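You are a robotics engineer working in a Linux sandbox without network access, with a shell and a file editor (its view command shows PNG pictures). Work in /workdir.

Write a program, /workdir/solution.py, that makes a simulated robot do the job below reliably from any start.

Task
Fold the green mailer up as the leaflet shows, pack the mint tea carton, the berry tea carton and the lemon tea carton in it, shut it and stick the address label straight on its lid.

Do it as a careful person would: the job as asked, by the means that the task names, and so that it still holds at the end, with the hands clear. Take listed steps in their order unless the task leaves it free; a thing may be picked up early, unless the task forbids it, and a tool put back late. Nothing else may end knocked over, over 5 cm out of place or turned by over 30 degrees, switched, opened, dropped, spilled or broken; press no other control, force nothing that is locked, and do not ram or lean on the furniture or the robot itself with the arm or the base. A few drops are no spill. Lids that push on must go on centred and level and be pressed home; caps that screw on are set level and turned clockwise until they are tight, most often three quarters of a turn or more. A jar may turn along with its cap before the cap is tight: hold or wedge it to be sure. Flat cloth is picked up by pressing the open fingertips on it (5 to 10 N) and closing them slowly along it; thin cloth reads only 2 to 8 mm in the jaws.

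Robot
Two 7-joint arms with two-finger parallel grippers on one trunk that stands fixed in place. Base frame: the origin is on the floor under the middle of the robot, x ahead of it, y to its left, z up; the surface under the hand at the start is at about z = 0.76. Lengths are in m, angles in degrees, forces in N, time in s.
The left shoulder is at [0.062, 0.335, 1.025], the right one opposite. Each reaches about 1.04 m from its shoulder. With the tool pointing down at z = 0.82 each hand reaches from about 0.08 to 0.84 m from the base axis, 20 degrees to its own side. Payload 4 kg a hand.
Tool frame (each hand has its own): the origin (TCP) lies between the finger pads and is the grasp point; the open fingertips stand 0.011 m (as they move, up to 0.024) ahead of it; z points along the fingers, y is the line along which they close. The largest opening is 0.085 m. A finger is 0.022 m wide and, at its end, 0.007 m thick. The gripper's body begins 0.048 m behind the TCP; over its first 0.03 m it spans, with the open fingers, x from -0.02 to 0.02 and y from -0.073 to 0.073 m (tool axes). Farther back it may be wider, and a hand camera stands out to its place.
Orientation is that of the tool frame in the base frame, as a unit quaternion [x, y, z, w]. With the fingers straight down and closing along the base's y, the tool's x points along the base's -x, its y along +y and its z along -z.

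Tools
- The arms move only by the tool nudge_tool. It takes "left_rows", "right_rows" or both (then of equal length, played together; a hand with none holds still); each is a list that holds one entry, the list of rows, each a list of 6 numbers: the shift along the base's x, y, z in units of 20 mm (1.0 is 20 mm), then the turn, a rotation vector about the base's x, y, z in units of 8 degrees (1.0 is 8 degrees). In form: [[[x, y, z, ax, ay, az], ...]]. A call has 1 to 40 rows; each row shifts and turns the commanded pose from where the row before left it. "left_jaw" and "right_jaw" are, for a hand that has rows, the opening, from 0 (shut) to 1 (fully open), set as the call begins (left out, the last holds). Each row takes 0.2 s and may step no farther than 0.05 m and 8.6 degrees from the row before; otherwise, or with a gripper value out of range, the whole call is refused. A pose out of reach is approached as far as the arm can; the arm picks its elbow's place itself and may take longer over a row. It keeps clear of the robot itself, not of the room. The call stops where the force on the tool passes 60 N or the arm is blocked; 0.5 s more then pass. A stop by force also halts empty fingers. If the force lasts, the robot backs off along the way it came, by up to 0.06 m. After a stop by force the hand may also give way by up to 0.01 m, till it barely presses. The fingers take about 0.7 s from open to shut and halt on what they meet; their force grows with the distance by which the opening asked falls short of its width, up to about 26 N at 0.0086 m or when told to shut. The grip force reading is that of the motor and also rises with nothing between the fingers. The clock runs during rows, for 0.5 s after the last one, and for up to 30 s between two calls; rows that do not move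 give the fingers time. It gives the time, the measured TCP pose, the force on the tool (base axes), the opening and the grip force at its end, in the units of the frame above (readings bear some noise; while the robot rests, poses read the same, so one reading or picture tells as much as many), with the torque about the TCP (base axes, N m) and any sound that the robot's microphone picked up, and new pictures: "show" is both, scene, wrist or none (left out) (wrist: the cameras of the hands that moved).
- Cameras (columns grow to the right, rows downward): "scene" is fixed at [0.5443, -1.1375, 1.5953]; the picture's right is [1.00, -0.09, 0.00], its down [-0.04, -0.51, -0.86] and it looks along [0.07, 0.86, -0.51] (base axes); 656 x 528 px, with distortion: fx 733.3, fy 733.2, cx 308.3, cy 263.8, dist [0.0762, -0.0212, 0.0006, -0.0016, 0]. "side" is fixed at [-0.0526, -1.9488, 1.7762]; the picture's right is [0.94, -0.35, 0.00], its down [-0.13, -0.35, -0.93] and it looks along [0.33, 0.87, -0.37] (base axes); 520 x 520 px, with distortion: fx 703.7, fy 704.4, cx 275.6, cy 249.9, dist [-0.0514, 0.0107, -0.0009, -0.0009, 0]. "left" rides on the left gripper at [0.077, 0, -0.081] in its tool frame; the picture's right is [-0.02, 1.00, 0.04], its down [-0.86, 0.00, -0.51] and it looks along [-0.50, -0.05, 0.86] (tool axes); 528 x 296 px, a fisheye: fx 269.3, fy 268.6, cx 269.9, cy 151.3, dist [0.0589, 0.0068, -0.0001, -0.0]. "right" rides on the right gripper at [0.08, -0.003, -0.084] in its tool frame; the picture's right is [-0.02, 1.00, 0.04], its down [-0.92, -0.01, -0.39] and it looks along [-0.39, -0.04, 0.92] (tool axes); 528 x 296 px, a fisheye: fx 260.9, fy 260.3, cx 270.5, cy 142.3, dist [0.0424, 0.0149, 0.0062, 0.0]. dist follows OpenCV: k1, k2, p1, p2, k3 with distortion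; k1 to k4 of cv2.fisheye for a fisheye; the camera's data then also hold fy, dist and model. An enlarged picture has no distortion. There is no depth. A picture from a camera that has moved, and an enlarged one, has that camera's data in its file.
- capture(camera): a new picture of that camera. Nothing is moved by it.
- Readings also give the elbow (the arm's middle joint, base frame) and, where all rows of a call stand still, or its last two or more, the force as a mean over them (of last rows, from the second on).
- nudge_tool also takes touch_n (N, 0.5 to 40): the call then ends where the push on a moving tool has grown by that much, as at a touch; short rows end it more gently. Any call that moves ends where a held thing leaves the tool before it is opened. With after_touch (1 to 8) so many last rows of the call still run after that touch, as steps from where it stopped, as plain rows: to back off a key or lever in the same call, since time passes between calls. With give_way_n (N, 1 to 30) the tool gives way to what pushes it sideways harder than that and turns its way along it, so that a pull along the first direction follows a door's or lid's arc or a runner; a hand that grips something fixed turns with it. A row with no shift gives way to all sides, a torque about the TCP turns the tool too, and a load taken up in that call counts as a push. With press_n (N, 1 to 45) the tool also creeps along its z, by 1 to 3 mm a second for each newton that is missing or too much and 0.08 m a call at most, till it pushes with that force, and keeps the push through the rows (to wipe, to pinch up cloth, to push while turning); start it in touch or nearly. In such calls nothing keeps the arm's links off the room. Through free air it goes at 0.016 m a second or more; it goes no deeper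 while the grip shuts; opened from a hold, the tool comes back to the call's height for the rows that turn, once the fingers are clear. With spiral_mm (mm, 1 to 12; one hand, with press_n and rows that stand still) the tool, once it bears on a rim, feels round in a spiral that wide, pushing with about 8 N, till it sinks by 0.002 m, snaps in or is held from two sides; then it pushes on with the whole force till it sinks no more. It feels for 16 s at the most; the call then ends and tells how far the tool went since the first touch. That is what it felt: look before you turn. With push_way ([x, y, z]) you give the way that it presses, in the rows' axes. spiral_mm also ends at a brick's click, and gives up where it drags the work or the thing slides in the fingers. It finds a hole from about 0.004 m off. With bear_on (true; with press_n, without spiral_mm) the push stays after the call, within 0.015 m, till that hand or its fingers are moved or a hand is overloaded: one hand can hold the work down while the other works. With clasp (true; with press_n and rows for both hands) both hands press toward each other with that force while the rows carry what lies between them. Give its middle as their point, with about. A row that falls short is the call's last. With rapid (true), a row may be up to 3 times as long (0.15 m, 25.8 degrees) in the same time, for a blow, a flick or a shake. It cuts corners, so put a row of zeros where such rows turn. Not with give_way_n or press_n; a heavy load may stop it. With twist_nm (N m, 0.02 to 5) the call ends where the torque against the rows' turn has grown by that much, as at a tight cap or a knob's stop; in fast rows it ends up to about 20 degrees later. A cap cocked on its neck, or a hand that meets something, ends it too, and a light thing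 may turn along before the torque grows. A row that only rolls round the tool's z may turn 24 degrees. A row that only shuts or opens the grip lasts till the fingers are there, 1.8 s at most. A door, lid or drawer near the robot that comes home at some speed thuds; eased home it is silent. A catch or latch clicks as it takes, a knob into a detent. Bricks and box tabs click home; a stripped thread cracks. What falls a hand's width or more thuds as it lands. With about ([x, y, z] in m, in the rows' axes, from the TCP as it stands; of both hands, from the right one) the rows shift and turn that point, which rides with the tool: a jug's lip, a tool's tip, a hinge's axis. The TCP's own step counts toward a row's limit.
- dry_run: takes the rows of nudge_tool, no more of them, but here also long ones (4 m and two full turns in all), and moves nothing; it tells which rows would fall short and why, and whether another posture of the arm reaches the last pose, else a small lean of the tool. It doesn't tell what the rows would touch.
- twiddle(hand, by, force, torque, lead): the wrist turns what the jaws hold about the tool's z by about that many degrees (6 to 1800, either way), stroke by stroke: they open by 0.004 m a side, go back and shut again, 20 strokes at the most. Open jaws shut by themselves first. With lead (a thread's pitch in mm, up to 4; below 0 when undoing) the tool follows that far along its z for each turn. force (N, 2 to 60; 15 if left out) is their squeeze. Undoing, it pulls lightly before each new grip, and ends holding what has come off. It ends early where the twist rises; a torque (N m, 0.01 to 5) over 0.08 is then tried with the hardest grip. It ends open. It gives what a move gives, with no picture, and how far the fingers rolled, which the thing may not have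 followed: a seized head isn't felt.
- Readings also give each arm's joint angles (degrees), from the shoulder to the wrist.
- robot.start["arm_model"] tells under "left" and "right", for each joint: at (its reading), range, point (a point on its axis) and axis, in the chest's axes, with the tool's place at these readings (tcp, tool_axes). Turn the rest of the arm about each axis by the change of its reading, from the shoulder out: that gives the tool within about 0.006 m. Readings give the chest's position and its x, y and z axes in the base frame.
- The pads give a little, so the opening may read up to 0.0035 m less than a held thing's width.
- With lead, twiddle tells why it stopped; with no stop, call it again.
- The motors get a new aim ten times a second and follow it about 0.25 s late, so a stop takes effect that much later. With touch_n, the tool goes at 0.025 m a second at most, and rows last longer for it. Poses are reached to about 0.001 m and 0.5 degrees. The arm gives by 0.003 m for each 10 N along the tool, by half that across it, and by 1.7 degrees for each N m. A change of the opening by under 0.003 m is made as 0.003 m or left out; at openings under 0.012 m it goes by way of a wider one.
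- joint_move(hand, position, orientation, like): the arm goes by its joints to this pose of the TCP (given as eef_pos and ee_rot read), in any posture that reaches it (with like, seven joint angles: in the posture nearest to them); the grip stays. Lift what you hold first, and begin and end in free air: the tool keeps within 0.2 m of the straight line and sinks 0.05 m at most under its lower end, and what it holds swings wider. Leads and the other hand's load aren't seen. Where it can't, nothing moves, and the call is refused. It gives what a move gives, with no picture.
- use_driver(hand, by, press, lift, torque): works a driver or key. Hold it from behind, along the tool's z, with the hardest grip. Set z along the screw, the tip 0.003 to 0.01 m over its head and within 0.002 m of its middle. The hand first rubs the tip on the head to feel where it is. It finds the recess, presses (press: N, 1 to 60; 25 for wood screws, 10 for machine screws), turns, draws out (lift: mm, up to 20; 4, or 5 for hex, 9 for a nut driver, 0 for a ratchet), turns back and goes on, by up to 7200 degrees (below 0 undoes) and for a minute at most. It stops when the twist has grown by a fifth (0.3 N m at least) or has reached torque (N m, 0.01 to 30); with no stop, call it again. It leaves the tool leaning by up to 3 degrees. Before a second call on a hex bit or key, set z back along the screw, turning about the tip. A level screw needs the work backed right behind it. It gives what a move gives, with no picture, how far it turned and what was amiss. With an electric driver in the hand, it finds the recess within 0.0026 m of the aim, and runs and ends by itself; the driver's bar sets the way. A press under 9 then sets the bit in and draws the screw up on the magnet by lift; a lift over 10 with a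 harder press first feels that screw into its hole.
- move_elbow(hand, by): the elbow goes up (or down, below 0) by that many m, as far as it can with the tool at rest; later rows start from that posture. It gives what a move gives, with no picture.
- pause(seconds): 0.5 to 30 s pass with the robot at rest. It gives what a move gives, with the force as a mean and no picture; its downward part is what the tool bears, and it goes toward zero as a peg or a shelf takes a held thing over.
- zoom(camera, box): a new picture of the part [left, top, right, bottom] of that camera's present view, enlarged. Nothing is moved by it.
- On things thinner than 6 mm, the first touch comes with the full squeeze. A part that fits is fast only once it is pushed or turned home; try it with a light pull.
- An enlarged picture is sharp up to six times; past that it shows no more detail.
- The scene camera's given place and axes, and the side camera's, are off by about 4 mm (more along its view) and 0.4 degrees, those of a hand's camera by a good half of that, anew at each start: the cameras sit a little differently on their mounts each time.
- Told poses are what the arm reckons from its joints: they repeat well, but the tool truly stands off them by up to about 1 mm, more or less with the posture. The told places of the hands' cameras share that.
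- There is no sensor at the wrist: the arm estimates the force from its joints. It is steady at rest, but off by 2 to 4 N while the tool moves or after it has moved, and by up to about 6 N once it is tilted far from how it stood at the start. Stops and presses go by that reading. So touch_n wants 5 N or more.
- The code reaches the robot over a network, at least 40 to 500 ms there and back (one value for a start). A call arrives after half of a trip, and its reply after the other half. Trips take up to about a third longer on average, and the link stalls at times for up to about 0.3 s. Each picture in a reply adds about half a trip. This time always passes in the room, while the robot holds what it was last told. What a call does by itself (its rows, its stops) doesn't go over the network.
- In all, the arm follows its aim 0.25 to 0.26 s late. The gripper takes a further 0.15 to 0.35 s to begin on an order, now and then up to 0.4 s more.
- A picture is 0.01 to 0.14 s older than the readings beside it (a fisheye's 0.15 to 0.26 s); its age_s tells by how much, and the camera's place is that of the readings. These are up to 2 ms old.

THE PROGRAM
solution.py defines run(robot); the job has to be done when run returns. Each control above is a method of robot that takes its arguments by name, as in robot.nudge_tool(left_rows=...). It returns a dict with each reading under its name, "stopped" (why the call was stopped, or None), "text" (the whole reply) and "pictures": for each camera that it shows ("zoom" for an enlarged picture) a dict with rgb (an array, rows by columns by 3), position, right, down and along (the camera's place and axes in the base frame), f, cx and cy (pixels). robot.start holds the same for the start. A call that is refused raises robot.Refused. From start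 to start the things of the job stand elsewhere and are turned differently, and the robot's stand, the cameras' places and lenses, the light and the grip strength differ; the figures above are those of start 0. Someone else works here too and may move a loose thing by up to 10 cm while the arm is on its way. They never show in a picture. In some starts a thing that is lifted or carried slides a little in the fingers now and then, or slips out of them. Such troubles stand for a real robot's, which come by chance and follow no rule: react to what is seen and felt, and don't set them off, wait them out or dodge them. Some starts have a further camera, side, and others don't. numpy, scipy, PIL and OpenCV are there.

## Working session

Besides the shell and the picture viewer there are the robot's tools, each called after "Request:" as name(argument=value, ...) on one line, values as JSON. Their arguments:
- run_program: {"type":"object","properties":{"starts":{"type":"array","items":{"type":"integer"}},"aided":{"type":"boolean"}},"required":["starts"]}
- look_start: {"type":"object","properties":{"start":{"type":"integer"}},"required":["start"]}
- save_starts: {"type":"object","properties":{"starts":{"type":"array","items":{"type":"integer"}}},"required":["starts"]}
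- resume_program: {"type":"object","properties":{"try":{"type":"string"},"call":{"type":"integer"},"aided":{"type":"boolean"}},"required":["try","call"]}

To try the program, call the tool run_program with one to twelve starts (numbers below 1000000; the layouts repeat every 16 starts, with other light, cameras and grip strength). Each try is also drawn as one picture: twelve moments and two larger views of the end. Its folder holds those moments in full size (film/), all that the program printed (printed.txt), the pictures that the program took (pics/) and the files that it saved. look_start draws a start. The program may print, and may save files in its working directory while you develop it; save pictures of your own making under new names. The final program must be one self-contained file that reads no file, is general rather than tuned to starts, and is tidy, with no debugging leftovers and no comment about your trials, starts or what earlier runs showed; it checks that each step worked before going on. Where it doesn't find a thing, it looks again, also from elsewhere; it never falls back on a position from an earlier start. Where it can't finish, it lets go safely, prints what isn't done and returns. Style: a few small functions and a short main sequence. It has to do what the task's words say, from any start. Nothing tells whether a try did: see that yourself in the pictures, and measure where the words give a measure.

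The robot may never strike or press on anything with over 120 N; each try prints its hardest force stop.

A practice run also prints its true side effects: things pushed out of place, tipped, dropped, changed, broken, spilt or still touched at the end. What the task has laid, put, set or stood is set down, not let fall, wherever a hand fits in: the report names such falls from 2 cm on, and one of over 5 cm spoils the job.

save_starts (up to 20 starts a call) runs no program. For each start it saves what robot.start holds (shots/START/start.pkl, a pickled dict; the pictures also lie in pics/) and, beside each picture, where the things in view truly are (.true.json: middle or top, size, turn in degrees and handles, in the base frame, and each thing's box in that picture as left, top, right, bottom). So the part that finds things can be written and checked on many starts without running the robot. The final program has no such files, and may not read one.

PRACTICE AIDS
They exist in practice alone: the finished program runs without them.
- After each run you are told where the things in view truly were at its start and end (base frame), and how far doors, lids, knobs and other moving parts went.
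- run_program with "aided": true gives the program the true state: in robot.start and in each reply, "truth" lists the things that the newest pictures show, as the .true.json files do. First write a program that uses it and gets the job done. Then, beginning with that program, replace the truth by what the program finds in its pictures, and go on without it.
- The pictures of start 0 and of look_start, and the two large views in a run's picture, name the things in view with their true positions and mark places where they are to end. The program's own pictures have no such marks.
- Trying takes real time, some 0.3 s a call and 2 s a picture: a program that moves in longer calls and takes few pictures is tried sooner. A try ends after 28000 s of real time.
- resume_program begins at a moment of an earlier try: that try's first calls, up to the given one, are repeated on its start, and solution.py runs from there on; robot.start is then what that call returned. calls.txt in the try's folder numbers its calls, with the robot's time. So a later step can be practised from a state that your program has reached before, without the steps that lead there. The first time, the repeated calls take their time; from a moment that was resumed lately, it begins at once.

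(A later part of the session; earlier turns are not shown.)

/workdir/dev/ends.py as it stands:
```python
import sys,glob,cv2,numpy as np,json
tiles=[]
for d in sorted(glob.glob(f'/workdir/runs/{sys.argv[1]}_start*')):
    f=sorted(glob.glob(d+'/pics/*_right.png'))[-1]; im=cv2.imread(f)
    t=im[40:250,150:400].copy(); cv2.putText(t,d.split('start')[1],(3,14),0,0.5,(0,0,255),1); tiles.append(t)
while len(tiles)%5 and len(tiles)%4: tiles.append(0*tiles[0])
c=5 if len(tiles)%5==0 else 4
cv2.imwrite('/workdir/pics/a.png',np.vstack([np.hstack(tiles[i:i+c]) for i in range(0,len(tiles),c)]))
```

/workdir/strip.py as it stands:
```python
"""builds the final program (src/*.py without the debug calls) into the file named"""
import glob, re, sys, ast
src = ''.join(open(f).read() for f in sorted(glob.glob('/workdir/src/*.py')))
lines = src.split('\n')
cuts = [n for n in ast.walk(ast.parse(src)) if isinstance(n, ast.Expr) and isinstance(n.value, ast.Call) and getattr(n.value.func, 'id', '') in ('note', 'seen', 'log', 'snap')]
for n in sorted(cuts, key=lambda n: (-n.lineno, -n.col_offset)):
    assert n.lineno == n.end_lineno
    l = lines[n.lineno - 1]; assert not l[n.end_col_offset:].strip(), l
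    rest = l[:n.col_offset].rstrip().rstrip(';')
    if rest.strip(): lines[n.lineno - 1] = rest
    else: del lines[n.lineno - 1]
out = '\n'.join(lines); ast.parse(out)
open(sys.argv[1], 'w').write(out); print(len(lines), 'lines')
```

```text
truly, at the start (base frame, m): green mailer middle [0.474, 0.017, 0.753], turned -82.0 degrees; mint tea carton middle [0.5, 0.342, 0.768], turned 167.0 degrees; green mailer inside top [0.478, 0.017, 0.755], turned -82.0 degrees; berry tea carton middle [0.405, 0.372, 0.768], turned 99.0 degrees; lemon tea carton middle [0.583, 0.36, 0.768], turned 84.0 degrees; address label middle [0.474, -0.358, 0.827], turned -99.0 degrees; tea carton board middle [0.494, 0.364, 0.756], turned -85.0 degrees; water jug middle [0.575, 0.565, 0.857], turned 149.0 degrees; green mailer left inner wall middle [0.447, 0.212, 0.753], turned to 0.0 degrees (shut 90.0, open 0.0); green mailer right outer wall middle [0.491, -0.105, 0.753], turned to -0.0 degrees (shut 90.0, open 0.0); green mailer right front ear middle [0.404, -0.103, 0.753], turned to -0.0 degrees (shut 90.0, open 0.0); green mailer right wall top middle [0.496, -0.142, 0.753], turned to 0.0 degrees (shut 90.0, open 0.0); green mailer right inner wall middle [0.501, -0.178, 0.753], turned to 0.0 degrees (shut 90.0, open 0.0); green mailer left wall top middle [0.452, 0.175, 0.753], turned to 0.0 degrees (shut 90.0, open 0.0); green mailer front wall middle [0.388, 0.005, 0.753], turned to 0.0 degrees (shut 90.0, open 0.0); green mailer right back ear middle [0.575, -0.079, 0.753], turned to 0.0 degrees (shut 90.0, open 0.0)
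truly, at the end (base frame, m): green mailer middle [0.577, 0.002, 0.753], turned -90.0 degrees; mint tea carton middle [0.585, 0.001, 0.763], turned 1.0 degrees; green mailer inside top [0.581, 0.002, 0.755], turned -90.0 degrees; berry tea carton middle [0.584, 0.002, 0.78], turned 0.0 degrees; lemon tea carton middle [0.582, 0.002, 0.796], turned 0.0 degrees; address label middle [0.577, -0.015, 0.821], turned -91.0 degrees; green mailer right wall top middle [0.576, -0.083, 0.822], turned to 84.7 degrees (shut 90.0, open 0.0); green mailer left wall top middle [0.577, 0.087, 0.822], turned to 84.7 degrees (shut 90.0, open 0.0); green mailer right lid wing middle [0.578, -0.076, 0.794], turned to 88.7 degrees (shut 90.0, open 0.0); green mailer left lid wing middle [0.579, 0.079, 0.794], turned to 89.1 degrees (shut 90.0, open 0.0); green mailer right outer wall middle [0.576, -0.087, 0.788], turned to 89.6 degrees (shut 90.0, open 0.0); green mailer left outer wall middle [0.577, 0.09, 0.788], turned to 89.6 degrees (shut 90.0, open 0.0); green mailer right inner wall middle [0.576, -0.08, 0.789], turned to 95.1 degrees (shut 90.0, open 0.0); green mailer right front ear middle [0.546, -0.083, 0.786], turned to 89.5 degrees (shut 90.0, open 0.0); green mailer left front ear middle [0.547, 0.087, 0.786], turned to 89.5 degrees (shut 90.0, open 0.0); green mailer left inner wall middle [0.577, 0.083, 0.789], turned to 94.7 degrees (shut 90.0, open 0.0)
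truly, parts that move: green mailer left inner wall turns from 90 (shut) to 0 (open) degrees: 0 at the start, 0 to 109.7 on the way, 94.7 at the end; green mailer right outer wall turns from 90 (shut) to 0 (open) degrees: -0 at the start, -0.2 to 89.9 on the way, 89.6 at the end; green mailer right front ear turns from 90 (shut) to 0 (open) degrees: -0 at the start, -20.3 to 151.2 on the way, 89.5 at the end; green mailer right wall top turns from 90 (shut) to 0 (open) degrees: 0 at the start, 0 to 98 on the way, 84.7 at the end; green mailer right inner wall turns from 90 (shut) to 0 (open) degrees: 0 at the start, 0 to 105.3 on the way, 95.1 at the end; green mailer left wall top turns from 90 (shut) to 0 (open) degrees: 0 at the start, 0 to 97.6 on the way, 84.7 at the end; green mailer front wall turns from 90 (shut) to 0 (open) degrees: 0 at the start, 0 to 143.9 on the way, 89.3 at the end; green mailer right back ear turns from 90 (shut) to 0 (open) degrees: 0 at the start, -5.2 to 152.9 on the way, 89.5 at the end

start 40009: the program ran to its end; ended at 1172 s after 449 calls; force stops 0; side effects: none; picture: runs/083_start40009/film.png
truly, at the start (base frame, m): green mailer middle [0.594, 0.012, 0.754], turned 30.0 degrees; mint tea carton middle [0.478, 0.366, 0.768], turned 85.0 degrees; green mailer inside top [0.592, 0.015, 0.755], turned 30.0 degrees; berry tea carton middle [0.545, 0.351, 0.768], turned 82.0 degrees; lemon tea carton middle [0.643, 0.338, 0.768], turned -81.0 degrees; address label middle [0.528, -0.276, 0.828], turned -93.0 degrees; tea carton board middle [0.561, 0.352, 0.756], turned -99.0 degrees; green mailer tuck flap middle [0.464, 0.234, 0.754], turned to 0.0 degrees (shut 90.0, open 0.0); green mailer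 right lid wing middle [0.594, 0.214, 0.754], turned to 0.0 degrees (shut 90.0, open 0.0); green mailer left wall top middle [0.456, -0.069, 0.754], turned to 0.0 degrees (shut 90.0, open 0.0); green mailer left inner wall middle [0.424, -0.087, 0.754], turned to 0.0 degrees (shut 90.0, open 0.0); green mailer left outer wall middle [0.488, -0.05, 0.754], turned to -0.0 degrees (shut 90.0, open 0.0); green mailer lid middle [0.506, 0.163, 0.754], turned to -0.0 degrees (shut 90.0, open 0.0); green mailer left back ear middle [0.456, 0.032, 0.754], turned to 0.0 degrees (shut 90.0, open 0.0); green mailer left front ear middle [0.544, -0.118, 0.754], turned to -0.0 degrees (shut 90.0, open 0.0); green mailer left lid wing middle [0.418, 0.111, 0.754], turned to 0.0 degrees (shut 90.0, open 0.0)
truly, at the end (base frame, m): green mailer middle [0.576, 0.002, 0.754], turned -91.0 degrees; mint tea carton middle [0.585, 0.001, 0.763], turned -1.0 degrees; green mailer inside top [0.58, 0.002, 0.755], turned -91.0 degrees; berry tea carton middle [0.583, 0.001, 0.779], turned -1.0 degrees; lemon tea carton middle [0.58, 0.001, 0.795], turned 179.0 degrees; address label middle [0.575, -0.018, 0.821], turned -91.0 degrees; green mailer right wall top middle [0.575, -0.083, 0.822], turned to 85.9 degrees (shut 90.0, open 0.0); green mailer left wall top middle [0.578, 0.087, 0.822], turned to 84.7 degrees (shut 90.0, open 0.0); green mailer right lid wing middle [0.577, -0.076, 0.795], turned to 88.3 degrees (shut 90.0, open 0.0); green mailer right outer wall middle [0.575, -0.086, 0.788], turned to 89.6 degrees (shut 90.0, open 0.0); green mailer left lid wing middle [0.579, 0.08, 0.795], turned to 89.1 degrees (shut 90.0, open 0.0); green mailer right inner wall middle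 [0.575, -0.08, 0.789], turned to 94.3 degrees (shut 90.0, open 0.0); green mailer right front ear middle [0.544, -0.082, 0.787], turned to 89.5 degrees (shut 90.0, open 0.0); green mailer left outer wall middle [0.578, 0.091, 0.788], turned to 89.6 degrees (shut 90.0, open 0.0); green mailer left front ear middle [0.547, 0.088, 0.787], turned to 89.5 degrees (shut 90.0, open 0.0); green mailer left inner wall middle [0.578, 0.084, 0.789], turned to 94.6 degrees (shut 90.0, open 0.0)
truly, parts that move: green mailer tuck flap turns from 90 (shut) to 0 (open) degrees: 0 at the start, 0 to 107 on the way, 88.1 at the end; green mailer right lid wing turns from 90 (shut) to 0 (open) degrees: 0 at the start, -1.4 to 92.1 on the way, 88.3 at the end; green mailer left wall top turns from 90 (shut) to 0 (open) degrees: 0 at the start, 0 to 95.2 on the way, 84.7 at the end; green mailer left inner wall turns from 90 (shut) to 0 (open) degrees: 0 at the start, 0 to 101.8 on the way, 94.6 at the end; green mailer left outer wall turns from 90 (shut) to 0 (open) degrees: -0 at the start, -0 to 90.3 on the way, 89.6 at the end; green mailer lid turns from 90 (shut) to 0 (open) degrees: -0 at the start, -48.3 to 91.5 on the way, 91.5 at the end; green mailer left back ear turns from 90 (shut) to 0 (open) degrees: 0 at the start, -1 to 152.2 on the way, 89.5 at the end; green mailer left front ear turns from 90 (shut) to 0 (open) degrees: -0 at the start, -14.9 to 152.5 on the way, 89.5 at the end

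start 40013: the program ran to its end; ended at 964 s after 424 calls; force stops 0; side effects: none; picture: runs/083_start40013/film.png
truly, at the start (base frame, m): green mailer middle [0.501, 0.053, 0.753], turned -137.0 degrees; mint tea carton middle [0.571, 0.385, 0.768], turned -148.0 degrees; green mailer inside top [0.503, 0.05, 0.754], turned -137.0 degrees; berry tea carton middle [0.478, 0.403, 0.768], turned -99.0 degrees; lemon tea carton middle [0.404, 0.407, 0.768], turned -129.0 degrees; address label middle [0.494, -0.385, 0.827], turned -51.0 degrees; water jug middle [0.647, 0.623, 0.856], turned 173.0 degrees; green mailer right lid wing middle [0.544, -0.144, 0.753], turned to 0.0 degrees (shut 90.0, open 0.0); green mailer right back ear middle [0.479, -0.084, 0.753], turned to 0.0 degrees (shut 90.0, open 0.0); green mailer lid middle [0.619, -0.075, 0.753], turned to -0.0 degrees (shut 90.0, open 0.0); green mailer back wall middle [0.56, -0.012, 0.753], turned to -0.0 degrees (shut 90.0, open 0.0); tea carton board middle [0.486, 0.392, 0.756], turned -95.0 degrees; green mailer right outer wall middle [0.411, -0.03, 0.753], turned to -0.0 degrees (shut 90.0, open 0.0); green mailer tuck flap middle [0.675, -0.136, 0.753], turned to -0.0 degrees (shut 90.0, open 0.0); green mailer right wall top middle [0.383, -0.055, 0.753], turned to 0.0 degrees (shut 90.0, open 0.0); kettle lid middle [0.862, 0.52, 0.966], turned to -0.0 degrees (shut 0.0, open 82.0)
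truly, at the end (base frame, m): green mailer middle [0.576, 0.001, 0.753], turned -91.0 degrees; mint tea carton middle [0.584, 0.001, 0.763], turned 180.0 degrees; green mailer inside top [0.58, 0.001, 0.754], turned -91.0 degrees; berry tea carton middle [0.583, 0.001, 0.78], turned 180.0 degrees; lemon tea carton middle [0.579, 0.001, 0.797], turned 180.0 degrees; address label middle [0.576, -0.02, 0.82], turned -90.0 degrees; green mailer right wall top middle [0.575, -0.084, 0.821], turned to 84.3 degrees (shut 90.0, open 0.0); green mailer left wall top middle [0.577, 0.087, 0.821], turned to 83.1 degrees (shut 90.0, open 0.0); green mailer right lid wing middle [0.577, -0.076, 0.793], turned to 88.2 degrees (shut 90.0, open 0.0); green mailer right outer wall middle [0.575, -0.087, 0.787], turned to 89.7 degrees (shut 90.0, open 0.0); green mailer left lid wing middle [0.578, 0.079, 0.794], turned to 89.1 degrees (shut 90.0, open 0.0); green mailer left outer wall middle [0.577, 0.09, 0.787], turned to 89.6 degrees (shut 90.0, open 0.0); green mailer right inner wall middle [0.575, -0.081, 0.788], turned to 95.9 degrees (shut 90.0, open 0.0); green mailer right front ear middle [0.544, -0.083, 0.786], turned to 89.5 degrees (shut 90.0, open 0.0); green mailer left front ear middle [0.546, 0.087, 0.786], turned to 89.5 degrees (shut 90.0, open 0.0); green mailer left inner wall middle [0.577, 0.083, 0.788], turned to 96.3 degrees (shut 90.0, open 0.0)
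truly, parts that move: green mailer right lid wing turns from 90 (shut) to 0 (open) degrees: 0 at the start, -1.4 to 91.7 on the way, 88.2 at the end; green mailer right back ear turns from 90 (shut) to 0 (open) degrees: 0 at the start, -6.3 to 152.8 on the way, 89.5 at the end; green mailer lid turns from 90 (shut) to 0 (open) degrees: -0 at the start, -48.4 to 91.5 on the way, 91.5 at the end; green mailer back wall turns from 90 (shut) to 0 (open) degrees: -0 at the start, -0 to 137.9 on the way, 91.1 at the end; green mailer right outer wall turns from 90 (shut) to 0 (open) degrees: -0 at the start, -0 to 89.8 on the way, 89.7 at the end; green mailer tuck flap turns from 90 (shut) to 0 (open) degrees: -0 at the start, -0 to 106.9 on the way, 88.1 at the end; green mailer right wall top turns from 90 (shut) to 0 (open) degrees: 0 at the start, 0 to 98 on the way, 84.3 at the end; kettle lid turns from 0 (shut) to 82 (open) degrees: -0 at the start, -0 to -0 on the way, -0 at the end

start 40011: the program ran to its end; ended at 982 s after 413 calls; force stops 0; side effects: none; picture: runs/083_start40011/film.png
truly, at the start (base frame, m): green mailer middle [0.439, 0.116, 0.763], turned -120.0 degrees; mint tea carton middle [0.347, 0.399, 0.777], turned 78.0 degrees; green mailer inside top [0.442, 0.114, 0.764], turned -120.0 degrees; berry tea carton middle [0.422, 0.415, 0.777], turned 97.0 degrees; lemon tea carton middle [0.489, 0.436, 0.777], turned 95.0 degrees; address label middle [0.388, -0.254, 0.836], turned -92.0 degrees; tea carton board middle [0.422, 0.415, 0.765], turned -83.0 degrees; green mailer right outer wall middle [0.377, 0.011, 0.763], turned to -0.0 degrees (shut 90.0, open 0.0); green mailer right wall top middle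 [0.358, -0.022, 0.763], turned to 0.0 degrees (shut 90.0, open 0.0); green mailer right front ear middle [0.309, 0.066, 0.763], turned to -0.0 degrees (shut 90.0, open 0.0); green mailer right inner wall middle [0.339, -0.053, 0.763], turned to 0.0 degrees (shut 90.0, open 0.0); green mailer right back ear middle [0.459, -0.021, 0.763], turned to 0.0 degrees (shut 90.0, open 0.0); green mailer front wall middle [0.363, 0.161, 0.763], turned to 0.0 degrees (shut 90.0, open 0.0); green mailer left inner wall middle [0.538, 0.286, 0.763], turned to 0.0 degrees (shut 90.0, open 0.0); green mailer back wall middle [0.515, 0.072, 0.763], turned to -0.0 degrees (shut 90.0, open 0.0); green mailer left front ear middle [0.419, 0.254, 0.763], turned to -0.0 degrees (shut 90.0, open 0.0)
truly, at the end (base frame, m): green mailer middle [0.575, 0.003, 0.763], turned -90.0 degrees; mint tea carton middle [0.579, 0.002, 0.772], turned 0.0 degrees; green mailer inside top [0.579, 0.003, 0.764], turned -90.0 degrees; berry tea carton middle [0.577, 0.002, 0.788], turned 0.0 degrees; lemon tea carton middle [0.577, 0.001, 0.804], turned 1.0 degrees; address label middle [0.575, -0.015, 0.83], turned -90.0 degrees; green mailer right wall top middle [0.574, -0.082, 0.831], turned to 84.8 degrees (shut 90.0, open 0.0); green mailer left wall top middle [0.575, 0.089, 0.831], turned to 84.6 degrees (shut 90.0, open 0.0); green mailer right lid wing middle [0.576, -0.075, 0.803], turned to 88.1 degrees (shut 90.0, open 0.0); green mailer right outer wall middle [0.574, -0.085, 0.797], turned to 89.7 degrees (shut 90.0, open 0.0); green mailer left lid wing middle [0.577, 0.081, 0.803], turned to 89.1 degrees (shut 90.0, open 0.0); green mailer left outer wall middle [0.575, 0.092, 0.797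], turned to 89.6 degrees (shut 90.0, open 0.0); green mailer right inner wall middle [0.574, -0.079, 0.798], turned to 95.6 degrees (shut 90.0, open 0.0); green mailer right front ear middle [0.544, -0.082, 0.795], turned to 89.5 degrees (shut 90.0, open 0.0); green mailer left front ear middle [0.545, 0.089, 0.795], turned to 89.5 degrees (shut 90.0, open 0.0); green mailer left inner wall middle [0.575, 0.085, 0.798], turned to 94.8 degrees (shut 90.0, open 0.0)
truly, parts that move: green mailer right outer wall turns from 90 (shut) to 0 (open) degrees: -0 at the start, -0 to 89.8 on the way, 89.7 at the end; green mailer right wall top turns from 90 (shut) to 0 (open) degrees: 0 at the start, 0 to 98.1 on the way, 84.8 at the end; green mailer right front ear turns from 90 (shut) to 0 (open) degrees: -0 at the start, -13.7 to 150.6 on the way, 89.5 at the end; green mailer right inner wall turns from 90 (shut) to 0 (open) degrees: 0 at the start, 0 to 106.1 on the way, 95.6 at the end; green mailer right back ear turns from 90 (shut) to 0 (open) degrees: 0 at the start, -7 to 152.9 on the way, 89.5 at the end; green mailer front wall turns from 90 (shut) to 0 (open) degrees: 0 at the start, 0 to 141.6 on the way, 89.3 at the end; green mailer left inner wall turns from 90 (shut) to 0 (open) degrees: 0 at the start, 0 to 109.3 on the way, 94.8 at the end; green mailer back wall turns from 90 (shut) to 0 (open) degrees: -0 at the start, -0.2 to 138.9 on the way, 91 at the end
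```

```bash
cd /workdir && python3 strip.py solution.py && rm -rf src083 && cp -r src src083; for d in runs/083_*; do echo "== ${d#*start} $(grep RESULT $d/log.txt | cut -c8-70)"; grep -e '!' -e TROUBLE $d/log.txt | grep -v "heard: click" | cut -c1-170; done; python3 dev/ends.py 083
```

```text
1350 lines
== 30000 The mailer is folded, packed, shut and labelled.
== 30001 The mailer is folded, packed, shut and labelled.
== 30003 The mailer is folded, packed, shut and labelled.
== 30004 The mailer is folded, packed, shut and labelled.
== 30010 The mailer is folded, packed, shut and labelled.
   ! 330 nudge_tool ['stopped in row 3 (left hand): the held thing left the tool; the commanded pose is now the measured one']
== 30012 The mailer is folded, packed, shut and labelled.
== 40001 The mailer is folded, packed, shut and labelled.
== 40006 The mailer is folded, packed, shut and labelled.
== 40007 The mailer is folded, packed, shut and labelled.
   ! 53 nudge_tool ['stopped in row 9 (left hand): the held thing left the tool; the commanded pose is now the measured one']
   TROUBLE fold_back_wall something slipped out of the fingers
== 40009 The mailer is folded, packed, shut and labelled.
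== 40011 The mailer is folded, packed, shut and labelled.
== 40013 The mailer is folded, packed, shut and labelled.
   ! 415 nudge_tool ['right hand out of reach, approached as far as the arm can: row 6 (row 6: joint 5, 7 at its end (1 is at the shoulder); short by 0.001 m and 7.0 degr
```

View /workdir/pics/a.png

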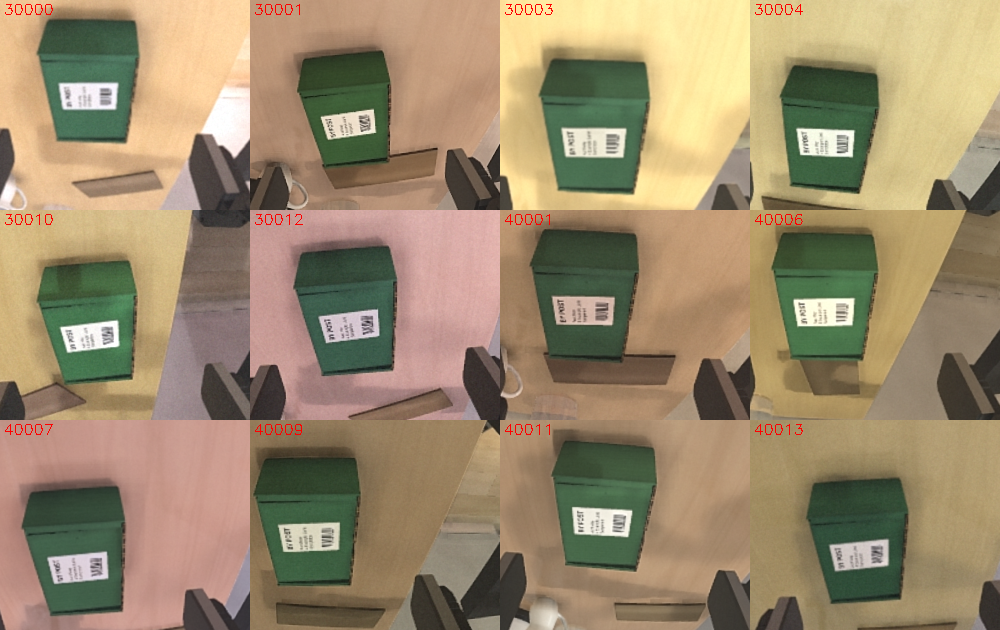

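```bash
cd /workdir && python3 -m py_compile solution.py && grep -nE "note\(|log\(|seen\(|pickle|open\(|truth|snap\(|TROUBLE" solution.py; grep -n "print(" solution.py | cut -c1-90; grep -n "^ *#" solution.py; awk 'length>150' solution.py | wc -l; diff sol077.py solution.py | grep -c '^[<>]'; md5sum solution.py; cp solution.py sol084.py
```

```text
1346:        print("The mailer is folded, packed, shut and labelled.")
1349:        print(f"Stopped because {trouble}. Not done:", ", ".join(job.__name__.replace
19:# Geometry
84:# Moving the arms
244:# The shapes of the things
291:# Seeing
559:# Handling the mailer
707:# Laying the flat mailer square
777:# Folding
1007:# Shutting
1115:# Packing
1241:# Labelling
1326:# The job
0
39
c0f20ed5dcee06162289254500dfeb4b  solution.py
```

Request:
run_program(starts=[50006,50002,50005,50008,50014,50015,50000,50003,50010,50012])

```text
start 50006: the program ran to its end; ended at 1009 s after 430 calls; force stops 0; side effects: none; picture: runs/084_start50006/film.png
truly, at the start (base frame, m): green mailer middle [0.579, -0.112, 0.765], turned -135.0 degrees; mint tea carton middle [0.566, 0.239, 0.779], turned 5.0 degrees; green mailer inside top [0.582, -0.115, 0.766], turned -135.0 degrees; berry tea carton middle [0.557, 0.324, 0.779], turned -170.0 degrees; lemon tea carton middle [0.589, 0.159, 0.779], turned -149.0 degrees; address label middle [0.543, -0.449, 0.838], turned -77.0 degrees; green mailer right outer wall middle [0.493, -0.199, 0.765], turned to -0.0 degrees (shut 90.0, open 0.0); green mailer right wall top middle [0.467, -0.226, 0.765], turned to 0.0 degrees (shut 90.0, open 0.0); green mailer right back ear middle [0.565, -0.25, 0.765], turned to 0.0 degrees (shut 90.0, open 0.0); green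 mailer right front ear middle [0.441, -0.129, 0.765], turned to -0.0 degrees (shut 90.0, open 0.0); green mailer right inner wall middle [0.441, -0.252, 0.765], turned to 0.0 degrees (shut 90.0, open 0.0); green mailer back wall middle [0.642, -0.174, 0.765], turned to -0.0 degrees (shut 90.0, open 0.0); green mailer front wall middle [0.517, -0.05, 0.765], turned to 0.0 degrees (shut 90.0, open 0.0); green mailer right lid wing middle [0.632, -0.307, 0.765], turned to 0.0 degrees (shut 90.0, open 0.0); green mailer lid middle [0.704, -0.234, 0.765], turned to -0.0 degrees (shut 90.0, open 0.0); green mailer left outer wall middle [0.665, -0.024, 0.765], turned to -0.0 degrees (shut 90.0, open 0.0)
truly, at the end (base frame, m): green mailer middle [0.575, -0.007, 0.765], turned -90.0 degrees; mint tea carton middle [0.579, -0.008, 0.774], turned 180.0 degrees; green mailer inside top [0.579, -0.007, 0.766], turned -90.0 degrees; berry tea carton middle [0.578, -0.007, 0.79], turned 0.0 degrees; lemon tea carton middle [0.577, -0.007, 0.806], turned 180.0 degrees; address label middle [0.575, -0.027, 0.832], turned -91.0 degrees; green mailer right wall top middle [0.575, -0.092, 0.833], turned to 84.5 degrees (shut 90.0, open 0.0); green mailer left wall top middle [0.575, 0.079, 0.833], turned to 82.8 degrees (shut 90.0, open 0.0); green mailer right lid wing middle [0.577, -0.084, 0.805], turned to 88.1 degrees (shut 90.0, open 0.0); green mailer left lid wing middle [0.577, 0.071, 0.805], turned to 89.1 degrees (shut 90.0, open 0.0); green mailer left outer wall middle [0.575, 0.082, 0.799], turned to 89.6 degrees (shut 90.0, open 0.0); green mailer right outer wall middle [0.575, -0.095, 0.799], turned to 89.7 degrees (shut 90.0, open 0.0); green mailer right inner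 wall middle [0.575, -0.089, 0.8], turned to 95.8 degrees (shut 90.0, open 0.0); green mailer left inner wall middle [0.575, 0.075, 0.8], turned to 96.5 degrees (shut 90.0, open 0.0); green mailer right front ear middle [0.544, -0.092, 0.797], turned to 89.5 degrees (shut 90.0, open 0.0); green mailer left front ear middle [0.545, 0.078, 0.797], turned to 89.5 degrees (shut 90.0, open 0.0)
truly, parts that move: green mailer right outer wall turns from 90 (shut) to 0 (open) degrees: -0 at the start, -0 to 89.8 on the way, 89.7 at the end; green mailer right wall top turns from 90 (shut) to 0 (open) degrees: 0 at the start, 0 to 98 on the way, 84.5 at the end; green mailer right back ear turns from 90 (shut) to 0 (open) degrees: 0 at the start, -6.5 to 153 on the way, 89.5 at the end; green mailer right front ear turns from 90 (shut) to 0 (open) degrees: -0 at the start, -17.2 to 150.5 on the way, 89.5 at the end; green mailer right inner wall turns from 90 (shut) to 0 (open) degrees: 0 at the start, 0 to 106 on the way, 95.8 at the end; green mailer back wall turns from 90 (shut) to 0 (open) degrees: -0 at the start, -0 to 138.1 on the way, 91 at the end; green mailer front wall turns from 90 (shut) to 0 (open) degrees: 0 at the start, 0 to 142.7 on the way, 89.3 at the end; green mailer right lid wing turns from 90 (shut) to 0 (open) degrees: 0 at the start, -1.1 to 92.4 on the way, 88.1 at the end
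The mailer is folded, packed, shut and labelled.

start 50002: the program ran to its end; ended at 976 s after 415 calls; force stops 0; side effects: none; picture: runs/084_start50002/film.png
truly, at the start (base frame, m): green mailer middle [0.609, 0.132, 0.761], turned -104.0 degrees; mint tea carton middle [0.607, 0.449, 0.776], turned 102.0 degrees; green mailer inside top [0.613, 0.131, 0.763], turned -104.0 degrees; berry tea carton middle [0.689, 0.449, 0.776], turned 100.0 degrees; lemon tea carton middle [0.524, 0.422, 0.776], turned -74.0 degrees; address label middle [0.565, -0.19, 0.835], turned -93.0 degrees; green mailer right front ear middle [0.498, 0.048, 0.761], turned to -0.0 degrees (shut 90.0, open 0.0); tea carton board middle [0.601, 0.439, 0.764], turned 103.0 degrees; green mailer left front ear middle [0.552, 0.259, 0.761], turned to -0.0 degrees (shut 90.0, open 0.0); green mailer right inner wall middle [0.56, -0.059, 0.761], turned to 0.0 degrees (shut 90.0, open 0.0); green mailer right wall top middle [0.569, -0.023, 0.761], turned to 0.0 degrees (shut 90.0, open 0.0); green mailer right outer wall middle [0.579, 0.013, 0.761], turned to -0.0 degrees (shut 90.0, open 0.0); green mailer front wall middle [0.524, 0.153, 0.761], turned to 0.0 degrees (shut 90.0, open 0.0); green mailer left inner wall middle [0.658, 0.322, 0.761], turned to 0.0 degrees (shut 90.0, open 0.0); green mailer left wall top middle [0.648, 0.287, 0.761], turned to 0.0 degrees (shut 90.0, open 0.0); green mailer left outer wall middle [0.639, 0.25, 0.761], turned to -0.0 degrees (shut 90.0, open 0.0)
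truly, at the end (base frame, m): green mailer middle [0.576, 0.001, 0.761], turned -91.0 degrees; mint tea carton middle [0.583, 0.001, 0.771], turned -1.0 degrees; green mailer inside top [0.58, 0.001, 0.763], turned -91.0 degrees; berry tea carton middle [0.581, 0.001, 0.787], turned -1.0 degrees; lemon tea carton middle [0.577, 0.002, 0.803], turned 179.0 degrees; address label middle [0.574, -0.018, 0.829], turned -93.0 degrees; green mailer right wall top middle [0.574, -0.084, 0.83], turned to 83.4 degrees (shut 90.0, open 0.0); green mailer left wall top middle [0.577, 0.086, 0.83], turned to 82.0 degrees (shut 90.0, open 0.0); green mailer right lid wing middle [0.576, -0.077, 0.802], turned to 88.1 degrees (shut 90.0, open 0.0); label feeder middle [0.613, -0.192, 0.797], turned -93.0 degrees; green mailer right outer wall middle [0.574, -0.088, 0.795], turned to 89.7 degrees (shut 90.0, open 0.0); green mailer left lid wing middle [0.579, 0.078, 0.802], turned to 89.1 degrees (shut 90.0, open 0.0); green mailer right inner wall middle [0.574, -0.081, 0.797], turned to 96.9 degrees (shut 90.0, open 0.0); green mailer left outer wall middle [0.577, 0.089, 0.795], turned to 89.6 degrees (shut 90.0, open 0.0); green mailer right front ear middle [0.543, -0.084, 0.794], turned to 89.5 degrees (shut 90.0, open 0.0); green mailer left front ear middle [0.547, 0.086, 0.794], turned to 89.5 degrees (shut 90.0, open 0.0)
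truly, parts that move: green mailer right front ear turns from 90 (shut) to 0 (open) degrees: -0 at the start, -13.7 to 148.9 on the way, 89.5 at the end; green mailer left front ear turns from 90 (shut) to 0 (open) degrees: -0 at the start, -13.7 to 151.2 on the way, 89.5 at the end; green mailer right inner wall turns from 90 (shut) to 0 (open) degrees: 0 at the start, 0 to 107.1 on the way, 96.9 at the end; green mailer right wall top turns from 90 (shut) to 0 (open) degrees: 0 at the start, 0 to 98 on the way, 83.4 at the end; green mailer right outer wall turns from 90 (shut) to 0 (open) degrees: -0 at the start, -0 to 89.9 on the way, 89.7 at the end; green mailer front wall turns from 90 (shut) to 0 (open) degrees: 0 at the start, 0 to 141.6 on the way, 89.3 at the end; green mailer left inner wall turns from 90 (shut) to 0 (open) degrees: 0 at the start, 0 to 108.5 on the way, 97.4 at the end; green mailer left wall top turns from 90 (shut) to 0 (open) degrees: 0 at the start, 0 to 93.2 on the way, 82 at the end
The mailer is folded, packed, shut and labelled.

start 50005: the program ran to its end; ended at 993 s after 420 calls; force stops 0; side effects: none; picture: runs/084_start50005/film.png
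truly, at the start (base frame, m): green mailer middle [0.551, 0.02, 0.77], turned -120.0 degrees; mint tea carton middle [0.57, 0.39, 0.784], turned 27.0 degrees; green mailer inside top [0.555, 0.018, 0.771], turned -120.0 degrees; berry tea carton middle [0.658, 0.421, 0.784], turned -57.0 degrees; lemon tea carton middle [0.492, 0.357, 0.784], turned -70.0 degrees; address label middle [0.539, -0.262, 0.843], turned -123.0 degrees; green mailer right outer wall middle [0.49, -0.086, 0.77], turned to -0.0 degrees (shut 90.0, open 0.0); green mailer right front ear middle [0.422, -0.031, 0.77], turned to -0.0 degrees (shut 90.0, open 0.0); green mailer right wall top middle [0.471, -0.118, 0.77], turned to 0.0 degrees (shut 90.0, open 0.0); green mailer right inner wall middle [0.452, -0.15, 0.77], turned to 0.0 degrees (shut 90.0, open 0.0); green mailer front wall middle [0.475, 0.064, 0.77], turned to 0.0 degrees (shut 90.0, open 0.0); green mailer right back ear middle [0.571, -0.118, 0.77], turned to 0.0 degrees (shut 90.0, open 0.0); green mailer back wall middle [0.627, -0.025, 0.77], turned to -0.0 degrees (shut 90.0, open 0.0); green mailer right lid wing middle [0.65, -0.156, 0.77], turned to 0.0 degrees (shut 90.0, open 0.0); green mailer left front ear middle [0.531, 0.157, 0.77], turned to -0.0 degrees (shut 90.0, open 0.0); tea carton board middle [0.57, 0.39, 0.772], turned -67.0 degrees
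truly, at the end (base frame, m): green mailer middle [0.576, 0.0, 0.77], turned -90.0 degrees; mint tea carton middle [0.585, 0.0, 0.78], turned 0.0 degrees; green mailer inside top [0.58, 0.0, 0.771], turned -90.0 degrees; berry tea carton middle [0.583, 0.0, 0.798], turned 179.0 degrees; lemon tea carton middle [0.58, 0.0, 0.815], turned 180.0 degrees; address label middle [0.576, -0.019, 0.837], turned -91.0 degrees; green mailer right wall top middle [0.576, -0.085, 0.838], turned to 84.2 degrees (shut 90.0, open 0.0); green mailer left wall top middle [0.577, 0.086, 0.838], turned to 82.4 degrees (shut 90.0, open 0.0); green mailer right lid wing middle [0.578, -0.077, 0.81], turned to 88.6 degrees (shut 90.0, open 0.0); green mailer left lid wing middle [0.579, 0.078, 0.81], turned to 89.1 degrees (shut 90.0, open 0.0); green mailer right outer wall middle [0.576, -0.088, 0.804], turned to 89.6 degrees (shut 90.0, open 0.0); green mailer left outer wall middle [0.577, 0.089, 0.804], turned to 89.6 degrees (shut 90.0, open 0.0); green mailer left front ear middle [0.546, 0.086, 0.802], turned to 89.5 degrees (shut 90.0, open 0.0); green mailer right inner wall middle [0.576, -0.081, 0.805], turned to 95.7 degrees (shut 90.0, open 0.0); green mailer right front ear middle [0.545, -0.085, 0.802], turned to 89.5 degrees (shut 90.0, open 0.0); green mailer left inner wall middle [0.577, 0.082, 0.805], turned to 97.0 degrees (shut 90.0, open 0.0)
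truly, parts that move: green mailer right outer wall turns from 90 (shut) to 0 (open) degrees: -0 at the start, -0 to 89.7 on the way, 89.6 at the end; green mailer right front ear turns from 90 (shut) to 0 (open) degrees: -0 at the start, -14.4 to 152.4 on the way, 89.5 at the end; green mailer right wall top turns from 90 (shut) to 0 (open) degrees: 0 at the start, 0 to 98.1 on the way, 84.2 at the end; green mailer right inner wall turns from 90 (shut) to 0 (open) degrees: 0 at the start, 0 to 100.3 on the way, 95.7 at the end; green mailer front wall turns from 90 (shut) to 0 (open) degrees: 0 at the start, 0 to 142 on the way, 89.3 at the end; green mailer right back ear turns from 90 (shut) to 0 (open) degrees: 0 at the start, -6.3 to 152.1 on the way, 89.5 at the end; green mailer back wall turns from 90 (shut) to 0 (open) degrees: -0 at the start, -0.6 to 138 on the way, 91 at the end; green mailer right lid wing turns from 90 (shut) to 0 (open) degrees: 0 at the start, -0.8 to 92.8 on the way, 88.6 at the end
The mailer is folded, packed, shut and labelled.

start 50008: the program ran to its end; ended at 944 s after 413 calls; force stops 0; side effects: none; picture: runs/084_start50008/film.png
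truly, at the start (base frame, m): green mailer middle [0.482, 0.087, 0.763], turned -123.0 degrees; mint tea carton middle [0.355, 0.358, 0.779], turned 136.0 degrees; green mailer inside top [0.485, 0.085, 0.764], turned -123.0 degrees; berry tea carton middle [0.413, 0.391, 0.779], turned 123.0 degrees; lemon tea carton middle [0.5, 0.377, 0.779], turned 114.0 degrees; address label middle [0.445, -0.289, 0.837], turned -76.0 degrees; green mailer right wall top middle [0.396, -0.048, 0.763], turned to 0.0 degrees (shut 90.0, open 0.0); green mailer right outer wall middle [0.416, -0.016, 0.763], turned to -0.0 degrees (shut 90.0, open 0.0); green mailer right inner wall middle [0.376, -0.079, 0.763], turned to 0.0 degrees (shut 90.0, open 0.0); green mailer right front ear middle [0.35, 0.042, 0.763], turned to -0.0 degrees (shut 90.0, open 0.0); water jug middle [0.613, 0.638, 0.866], turned 112.0 degrees; green mailer right back ear middle [0.496, -0.051, 0.763], turned to 0.0 degrees (shut 90.0, open 0.0); green mailer front wall middle [0.408, 0.134, 0.763], turned to 0.0 degrees (shut 90.0, open 0.0); tea carton board middle [0.429, 0.377, 0.766], turned -75.0 degrees; green mailer back wall middle [0.556, 0.04, 0.763], turned to -0.0 degrees (shut 90.0, open 0.0); green mailer right lid wing middle [0.574, -0.093, 0.763], turned to 0.0 degrees (shut 90.0, open 0.0)
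truly, at the end (base frame, m): green mailer middle [0.578, 0.001, 0.763], turned -91.0 degrees; mint tea carton middle [0.584, 0.001, 0.773], turned -1.0 degrees; green mailer inside top [0.582, 0.001, 0.764], turned -91.0 degrees; berry tea carton middle [0.583, 0.001, 0.792], turned -1.0 degrees; lemon tea carton middle [0.578, 0.002, 0.81], turned -1.0 degrees; address label middle [0.578, -0.019, 0.83], turned -90.0 degrees; green mailer right wall top middle [0.577, -0.084, 0.831], turned to 85.1 degrees (shut 90.0, open 0.0); green mailer left wall top middle [0.58, 0.087, 0.831], turned to 83.4 degrees (shut 90.0, open 0.0); green mailer right lid wing middle [0.579, -0.076, 0.803], turned to 88.1 degrees (shut 90.0, open 0.0); green mailer right outer wall middle [0.577, -0.087, 0.797], turned to 89.7 degrees (shut 90.0, open 0.0); green mailer left lid wing middle [0.581, 0.079, 0.804], turned to 89.1 degrees (shut 90.0, open 0.0); green mailer left outer wall middle [0.58, 0.09, 0.797], turned to 89.6 degrees (shut 90.0, open 0.0); green mailer right inner wall middle [0.577, -0.08, 0.798], turned to 95.2 degrees (shut 90.0, open 0.0); green mailer right front ear middle [0.546, -0.083, 0.796], turned to 89.5 degrees (shut 90.0, open 0.0); green mailer left front ear middle [0.549, 0.087, 0.796], turned to 89.5 degrees (shut 90.0, open 0.0); green mailer left inner wall middle [0.58, 0.083, 0.798], turned to 95.9 degrees (shut 90.0, open 0.0)
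truly, parts that move: green mailer right wall top turns from 90 (shut) to 0 (open) degrees: 0 at the start, 0 to 98.1 on the way, 85.1 at the end; green mailer right outer wall turns from 90 (shut) to 0 (open) degrees: -0 at the start, -0 to 89.7 on the way, 89.7 at the end; green mailer right inner wall turns from 90 (shut) to 0 (open) degrees: 0 at the start, 0 to 100.4 on the way, 95.2 at the end; green mailer right front ear turns from 90 (shut) to 0 (open) degrees: -0 at the start, -15 to 149.6 on the way, 89.5 at the end; green mailer right back ear turns from 90 (shut) to 0 (open) degrees: 0 at the start, -7.2 to 153.4 on the way, 89.5 at the end; green mailer front wall turns from 90 (shut) to 0 (open) degrees: 0 at the start, 0 to 142.2 on the way, 89.3 at the end; green mailer back wall turns from 90 (shut) to 0 (open) degrees: -0 at the start, -0.4 to 138.5 on the way, 91 at the end; green mailer right lid wing turns from 90 (shut) to 0 (open) degrees: 0 at the start, -1.8 to 92.1 on the way, 88.1 at the end
The mailer is folded, packed, shut and labelled.

start 50014: the program ran to its end; ended at 1137 s after 488 calls; force stops 0; side effects: none; picture: runs/084_start50014/film.png
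truly, at the start (base frame, m): green mailer middle [0.503, 0.05, 0.755], turned -107.0 degrees; mint tea carton middle [0.406, 0.409, 0.771], turned 162.0 degrees; green mailer inside top [0.507, 0.049, 0.757], turned -107.0 degrees; berry tea carton middle [0.387, 0.33, 0.771], turned 136.0 degrees; lemon tea carton middle [0.428, 0.482, 0.771], turned -15.0 degrees; address label middle [0.43, -0.241, 0.829], turned -102.0 degrees; tea carton board middle [0.408, 0.402, 0.758], turned 158.0 degrees; water jug middle [0.568, 0.615, 0.859], turned 120.0 degrees; green mailer left inner wall middle [0.561, 0.238, 0.755], turned to 0.0 degrees (shut 90.0, open 0.0); green mailer right front ear middle [0.388, -0.029, 0.755], turned to -0.0 degrees (shut 90.0, open 0.0); green mailer left wall top middle [0.55, 0.202, 0.755], turned to 0.0 degrees (shut 90.0, open 0.0); green mailer right outer wall middle [0.467, -0.067, 0.755], turned to -0.0 degrees (shut 90.0, open 0.0); green mailer right wall top middle [0.456, -0.103, 0.755], turned to 0.0 degrees (shut 90.0, open 0.0); milk jug middle [0.731, 0.418, 0.804], turned -175.0 degrees; green mailer right inner wall middle [0.445, -0.138, 0.755], turned to 0.0 degrees (shut 90.0, open 0.0); green mailer left front ear middle [0.453, 0.179, 0.755], turned to -0.0 degrees (shut 90.0, open 0.0)
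truly, at the end (base frame, m): green mailer middle [0.571, 0.005, 0.755], turned -88.0 degrees; mint tea carton middle [0.576, 0.041, 0.765], turned 1.0 degrees; green mailer inside top [0.575, 0.005, 0.757], turned -88.0 degrees; berry tea carton middle [0.575, 0.073, 0.78], turned 2.0 degrees; lemon tea carton middle [0.577, -0.005, 0.765], turned 1.0 degrees; address label middle [0.572, -0.016, 0.823], turned -88.0 degrees; green mailer right wall top middle [0.573, -0.08, 0.824], turned to 84.4 degrees (shut 90.0, open 0.0); green mailer left wall top middle [0.568, 0.09, 0.823], turned to 90.0 degrees (shut 90.0, open 0.0); green mailer right lid wing middle [0.575, -0.073, 0.796], turned to 88.1 degrees (shut 90.0, open 0.0); green mailer left lid wing middle [0.57, 0.082, 0.796], turned to 88.3 degrees (shut 90.0, open 0.0); green mailer right outer wall middle [0.574, -0.084, 0.79], turned to 89.7 degrees (shut 90.0, open 0.0); green mailer right front ear middle [0.543, -0.081, 0.788], turned to 89.5 degrees (shut 90.0, open 0.0); green mailer left outer wall middle [0.568, 0.093, 0.79], turned to 89.6 degrees (shut 90.0, open 0.0); green mailer right inner wall middle [0.573, -0.077, 0.791], turned to 95.9 degrees (shut 90.0, open 0.0); green mailer left front ear middle [0.538, 0.089, 0.788], turned to 89.5 degrees (shut 90.0, open 0.0); green mailer left inner wall middle [0.568, 0.086, 0.79], turned to 90.2 degrees (shut 90.0, open 0.0)
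truly, parts that move: green mailer left inner wall turns from 90 (shut) to 0 (open) degrees: 0 at the start, 0 to 109.8 on the way, 90.2 at the end; green mailer right front ear turns from 90 (shut) to 0 (open) degrees: -0 at the start, -17.3 to 151.8 on the way, 89.5 at the end; green mailer left wall top turns from 90 (shut) to 0 (open) degrees: 0 at the start, 0 to 95.5 on the way, 90 at the end; green mailer right outer wall turns from 90 (shut) to 0 (open) degrees: -0 at the start, -0 to 89.8 on the way, 89.7 at the end; green mailer right wall top turns from 90 (shut) to 0 (open) degrees: 0 at the start, 0 to 98.1 on the way, 84.4 at the end; green mailer right inner wall turns from 90 (shut) to 0 (open) degrees: 0 at the start, 0 to 106.1 on the way, 95.9 at the end; green mailer left front ear turns from 90 (shut) to 0 (open) degrees: -0 at the start, -17.3 to 150.1 on the way, 89.5 at the end; green mailer left outer wall turns from 90 (shut) to 0 (open) degrees: -0 at the start, -0 to 90.4 on the way, 89.6 at the end
The mailer is folded, packed, shut and labelled.

start 50015: the program ran to its end; ended at 1007 s after 418 calls; force stops 0; side effects: none; picture: runs/084_start50015/film.png
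truly, at the start (base frame, m): green mailer middle [0.549, 0.053, 0.762], turned -131.0 degrees; mint tea carton middle [0.605, 0.314, 0.777], turned 72.0 degrees; green mailer inside top [0.552, 0.051, 0.764], turned -131.0 degrees; berry tea carton middle [0.517, 0.302, 0.777], turned -119.0 degrees; lemon tea carton middle [0.678, 0.322, 0.777], turned 71.0 degrees; address label middle [0.449, -0.286, 0.836], turned -108.0 degrees; green mailer right inner wall middle [0.419, -0.095, 0.762], turned to 0.0 degrees (shut 90.0, open 0.0); green mailer right wall top middle [0.444, -0.067, 0.762], turned to 0.0 degrees (shut 90.0, open 0.0); green mailer right outer wall middle [0.468, -0.039, 0.762], turned to -0.0 degrees (shut 90.0, open 0.0); green mailer right back ear middle [0.542, -0.086, 0.762], turned to 0.0 degrees (shut 90.0, open 0.0); label feeder middle [0.495, -0.301, 0.798], turned -108.0 degrees; green mailer right front ear middle [0.412, 0.028, 0.762], turned to -0.0 degrees (shut 90.0, open 0.0); green mailer right lid wing middle [0.613, -0.138, 0.762], turned to 0.0 degrees (shut 90.0, open 0.0); green mailer back wall middle [0.615, -0.005, 0.762], turned to -0.0 degrees (shut 90.0, open 0.0); tea carton board middle [0.593, 0.317, 0.765], turned -87.0 degrees; green mailer front wall middle [0.483, 0.111, 0.762], turned to 0.0 degrees (shut 90.0, open 0.0)
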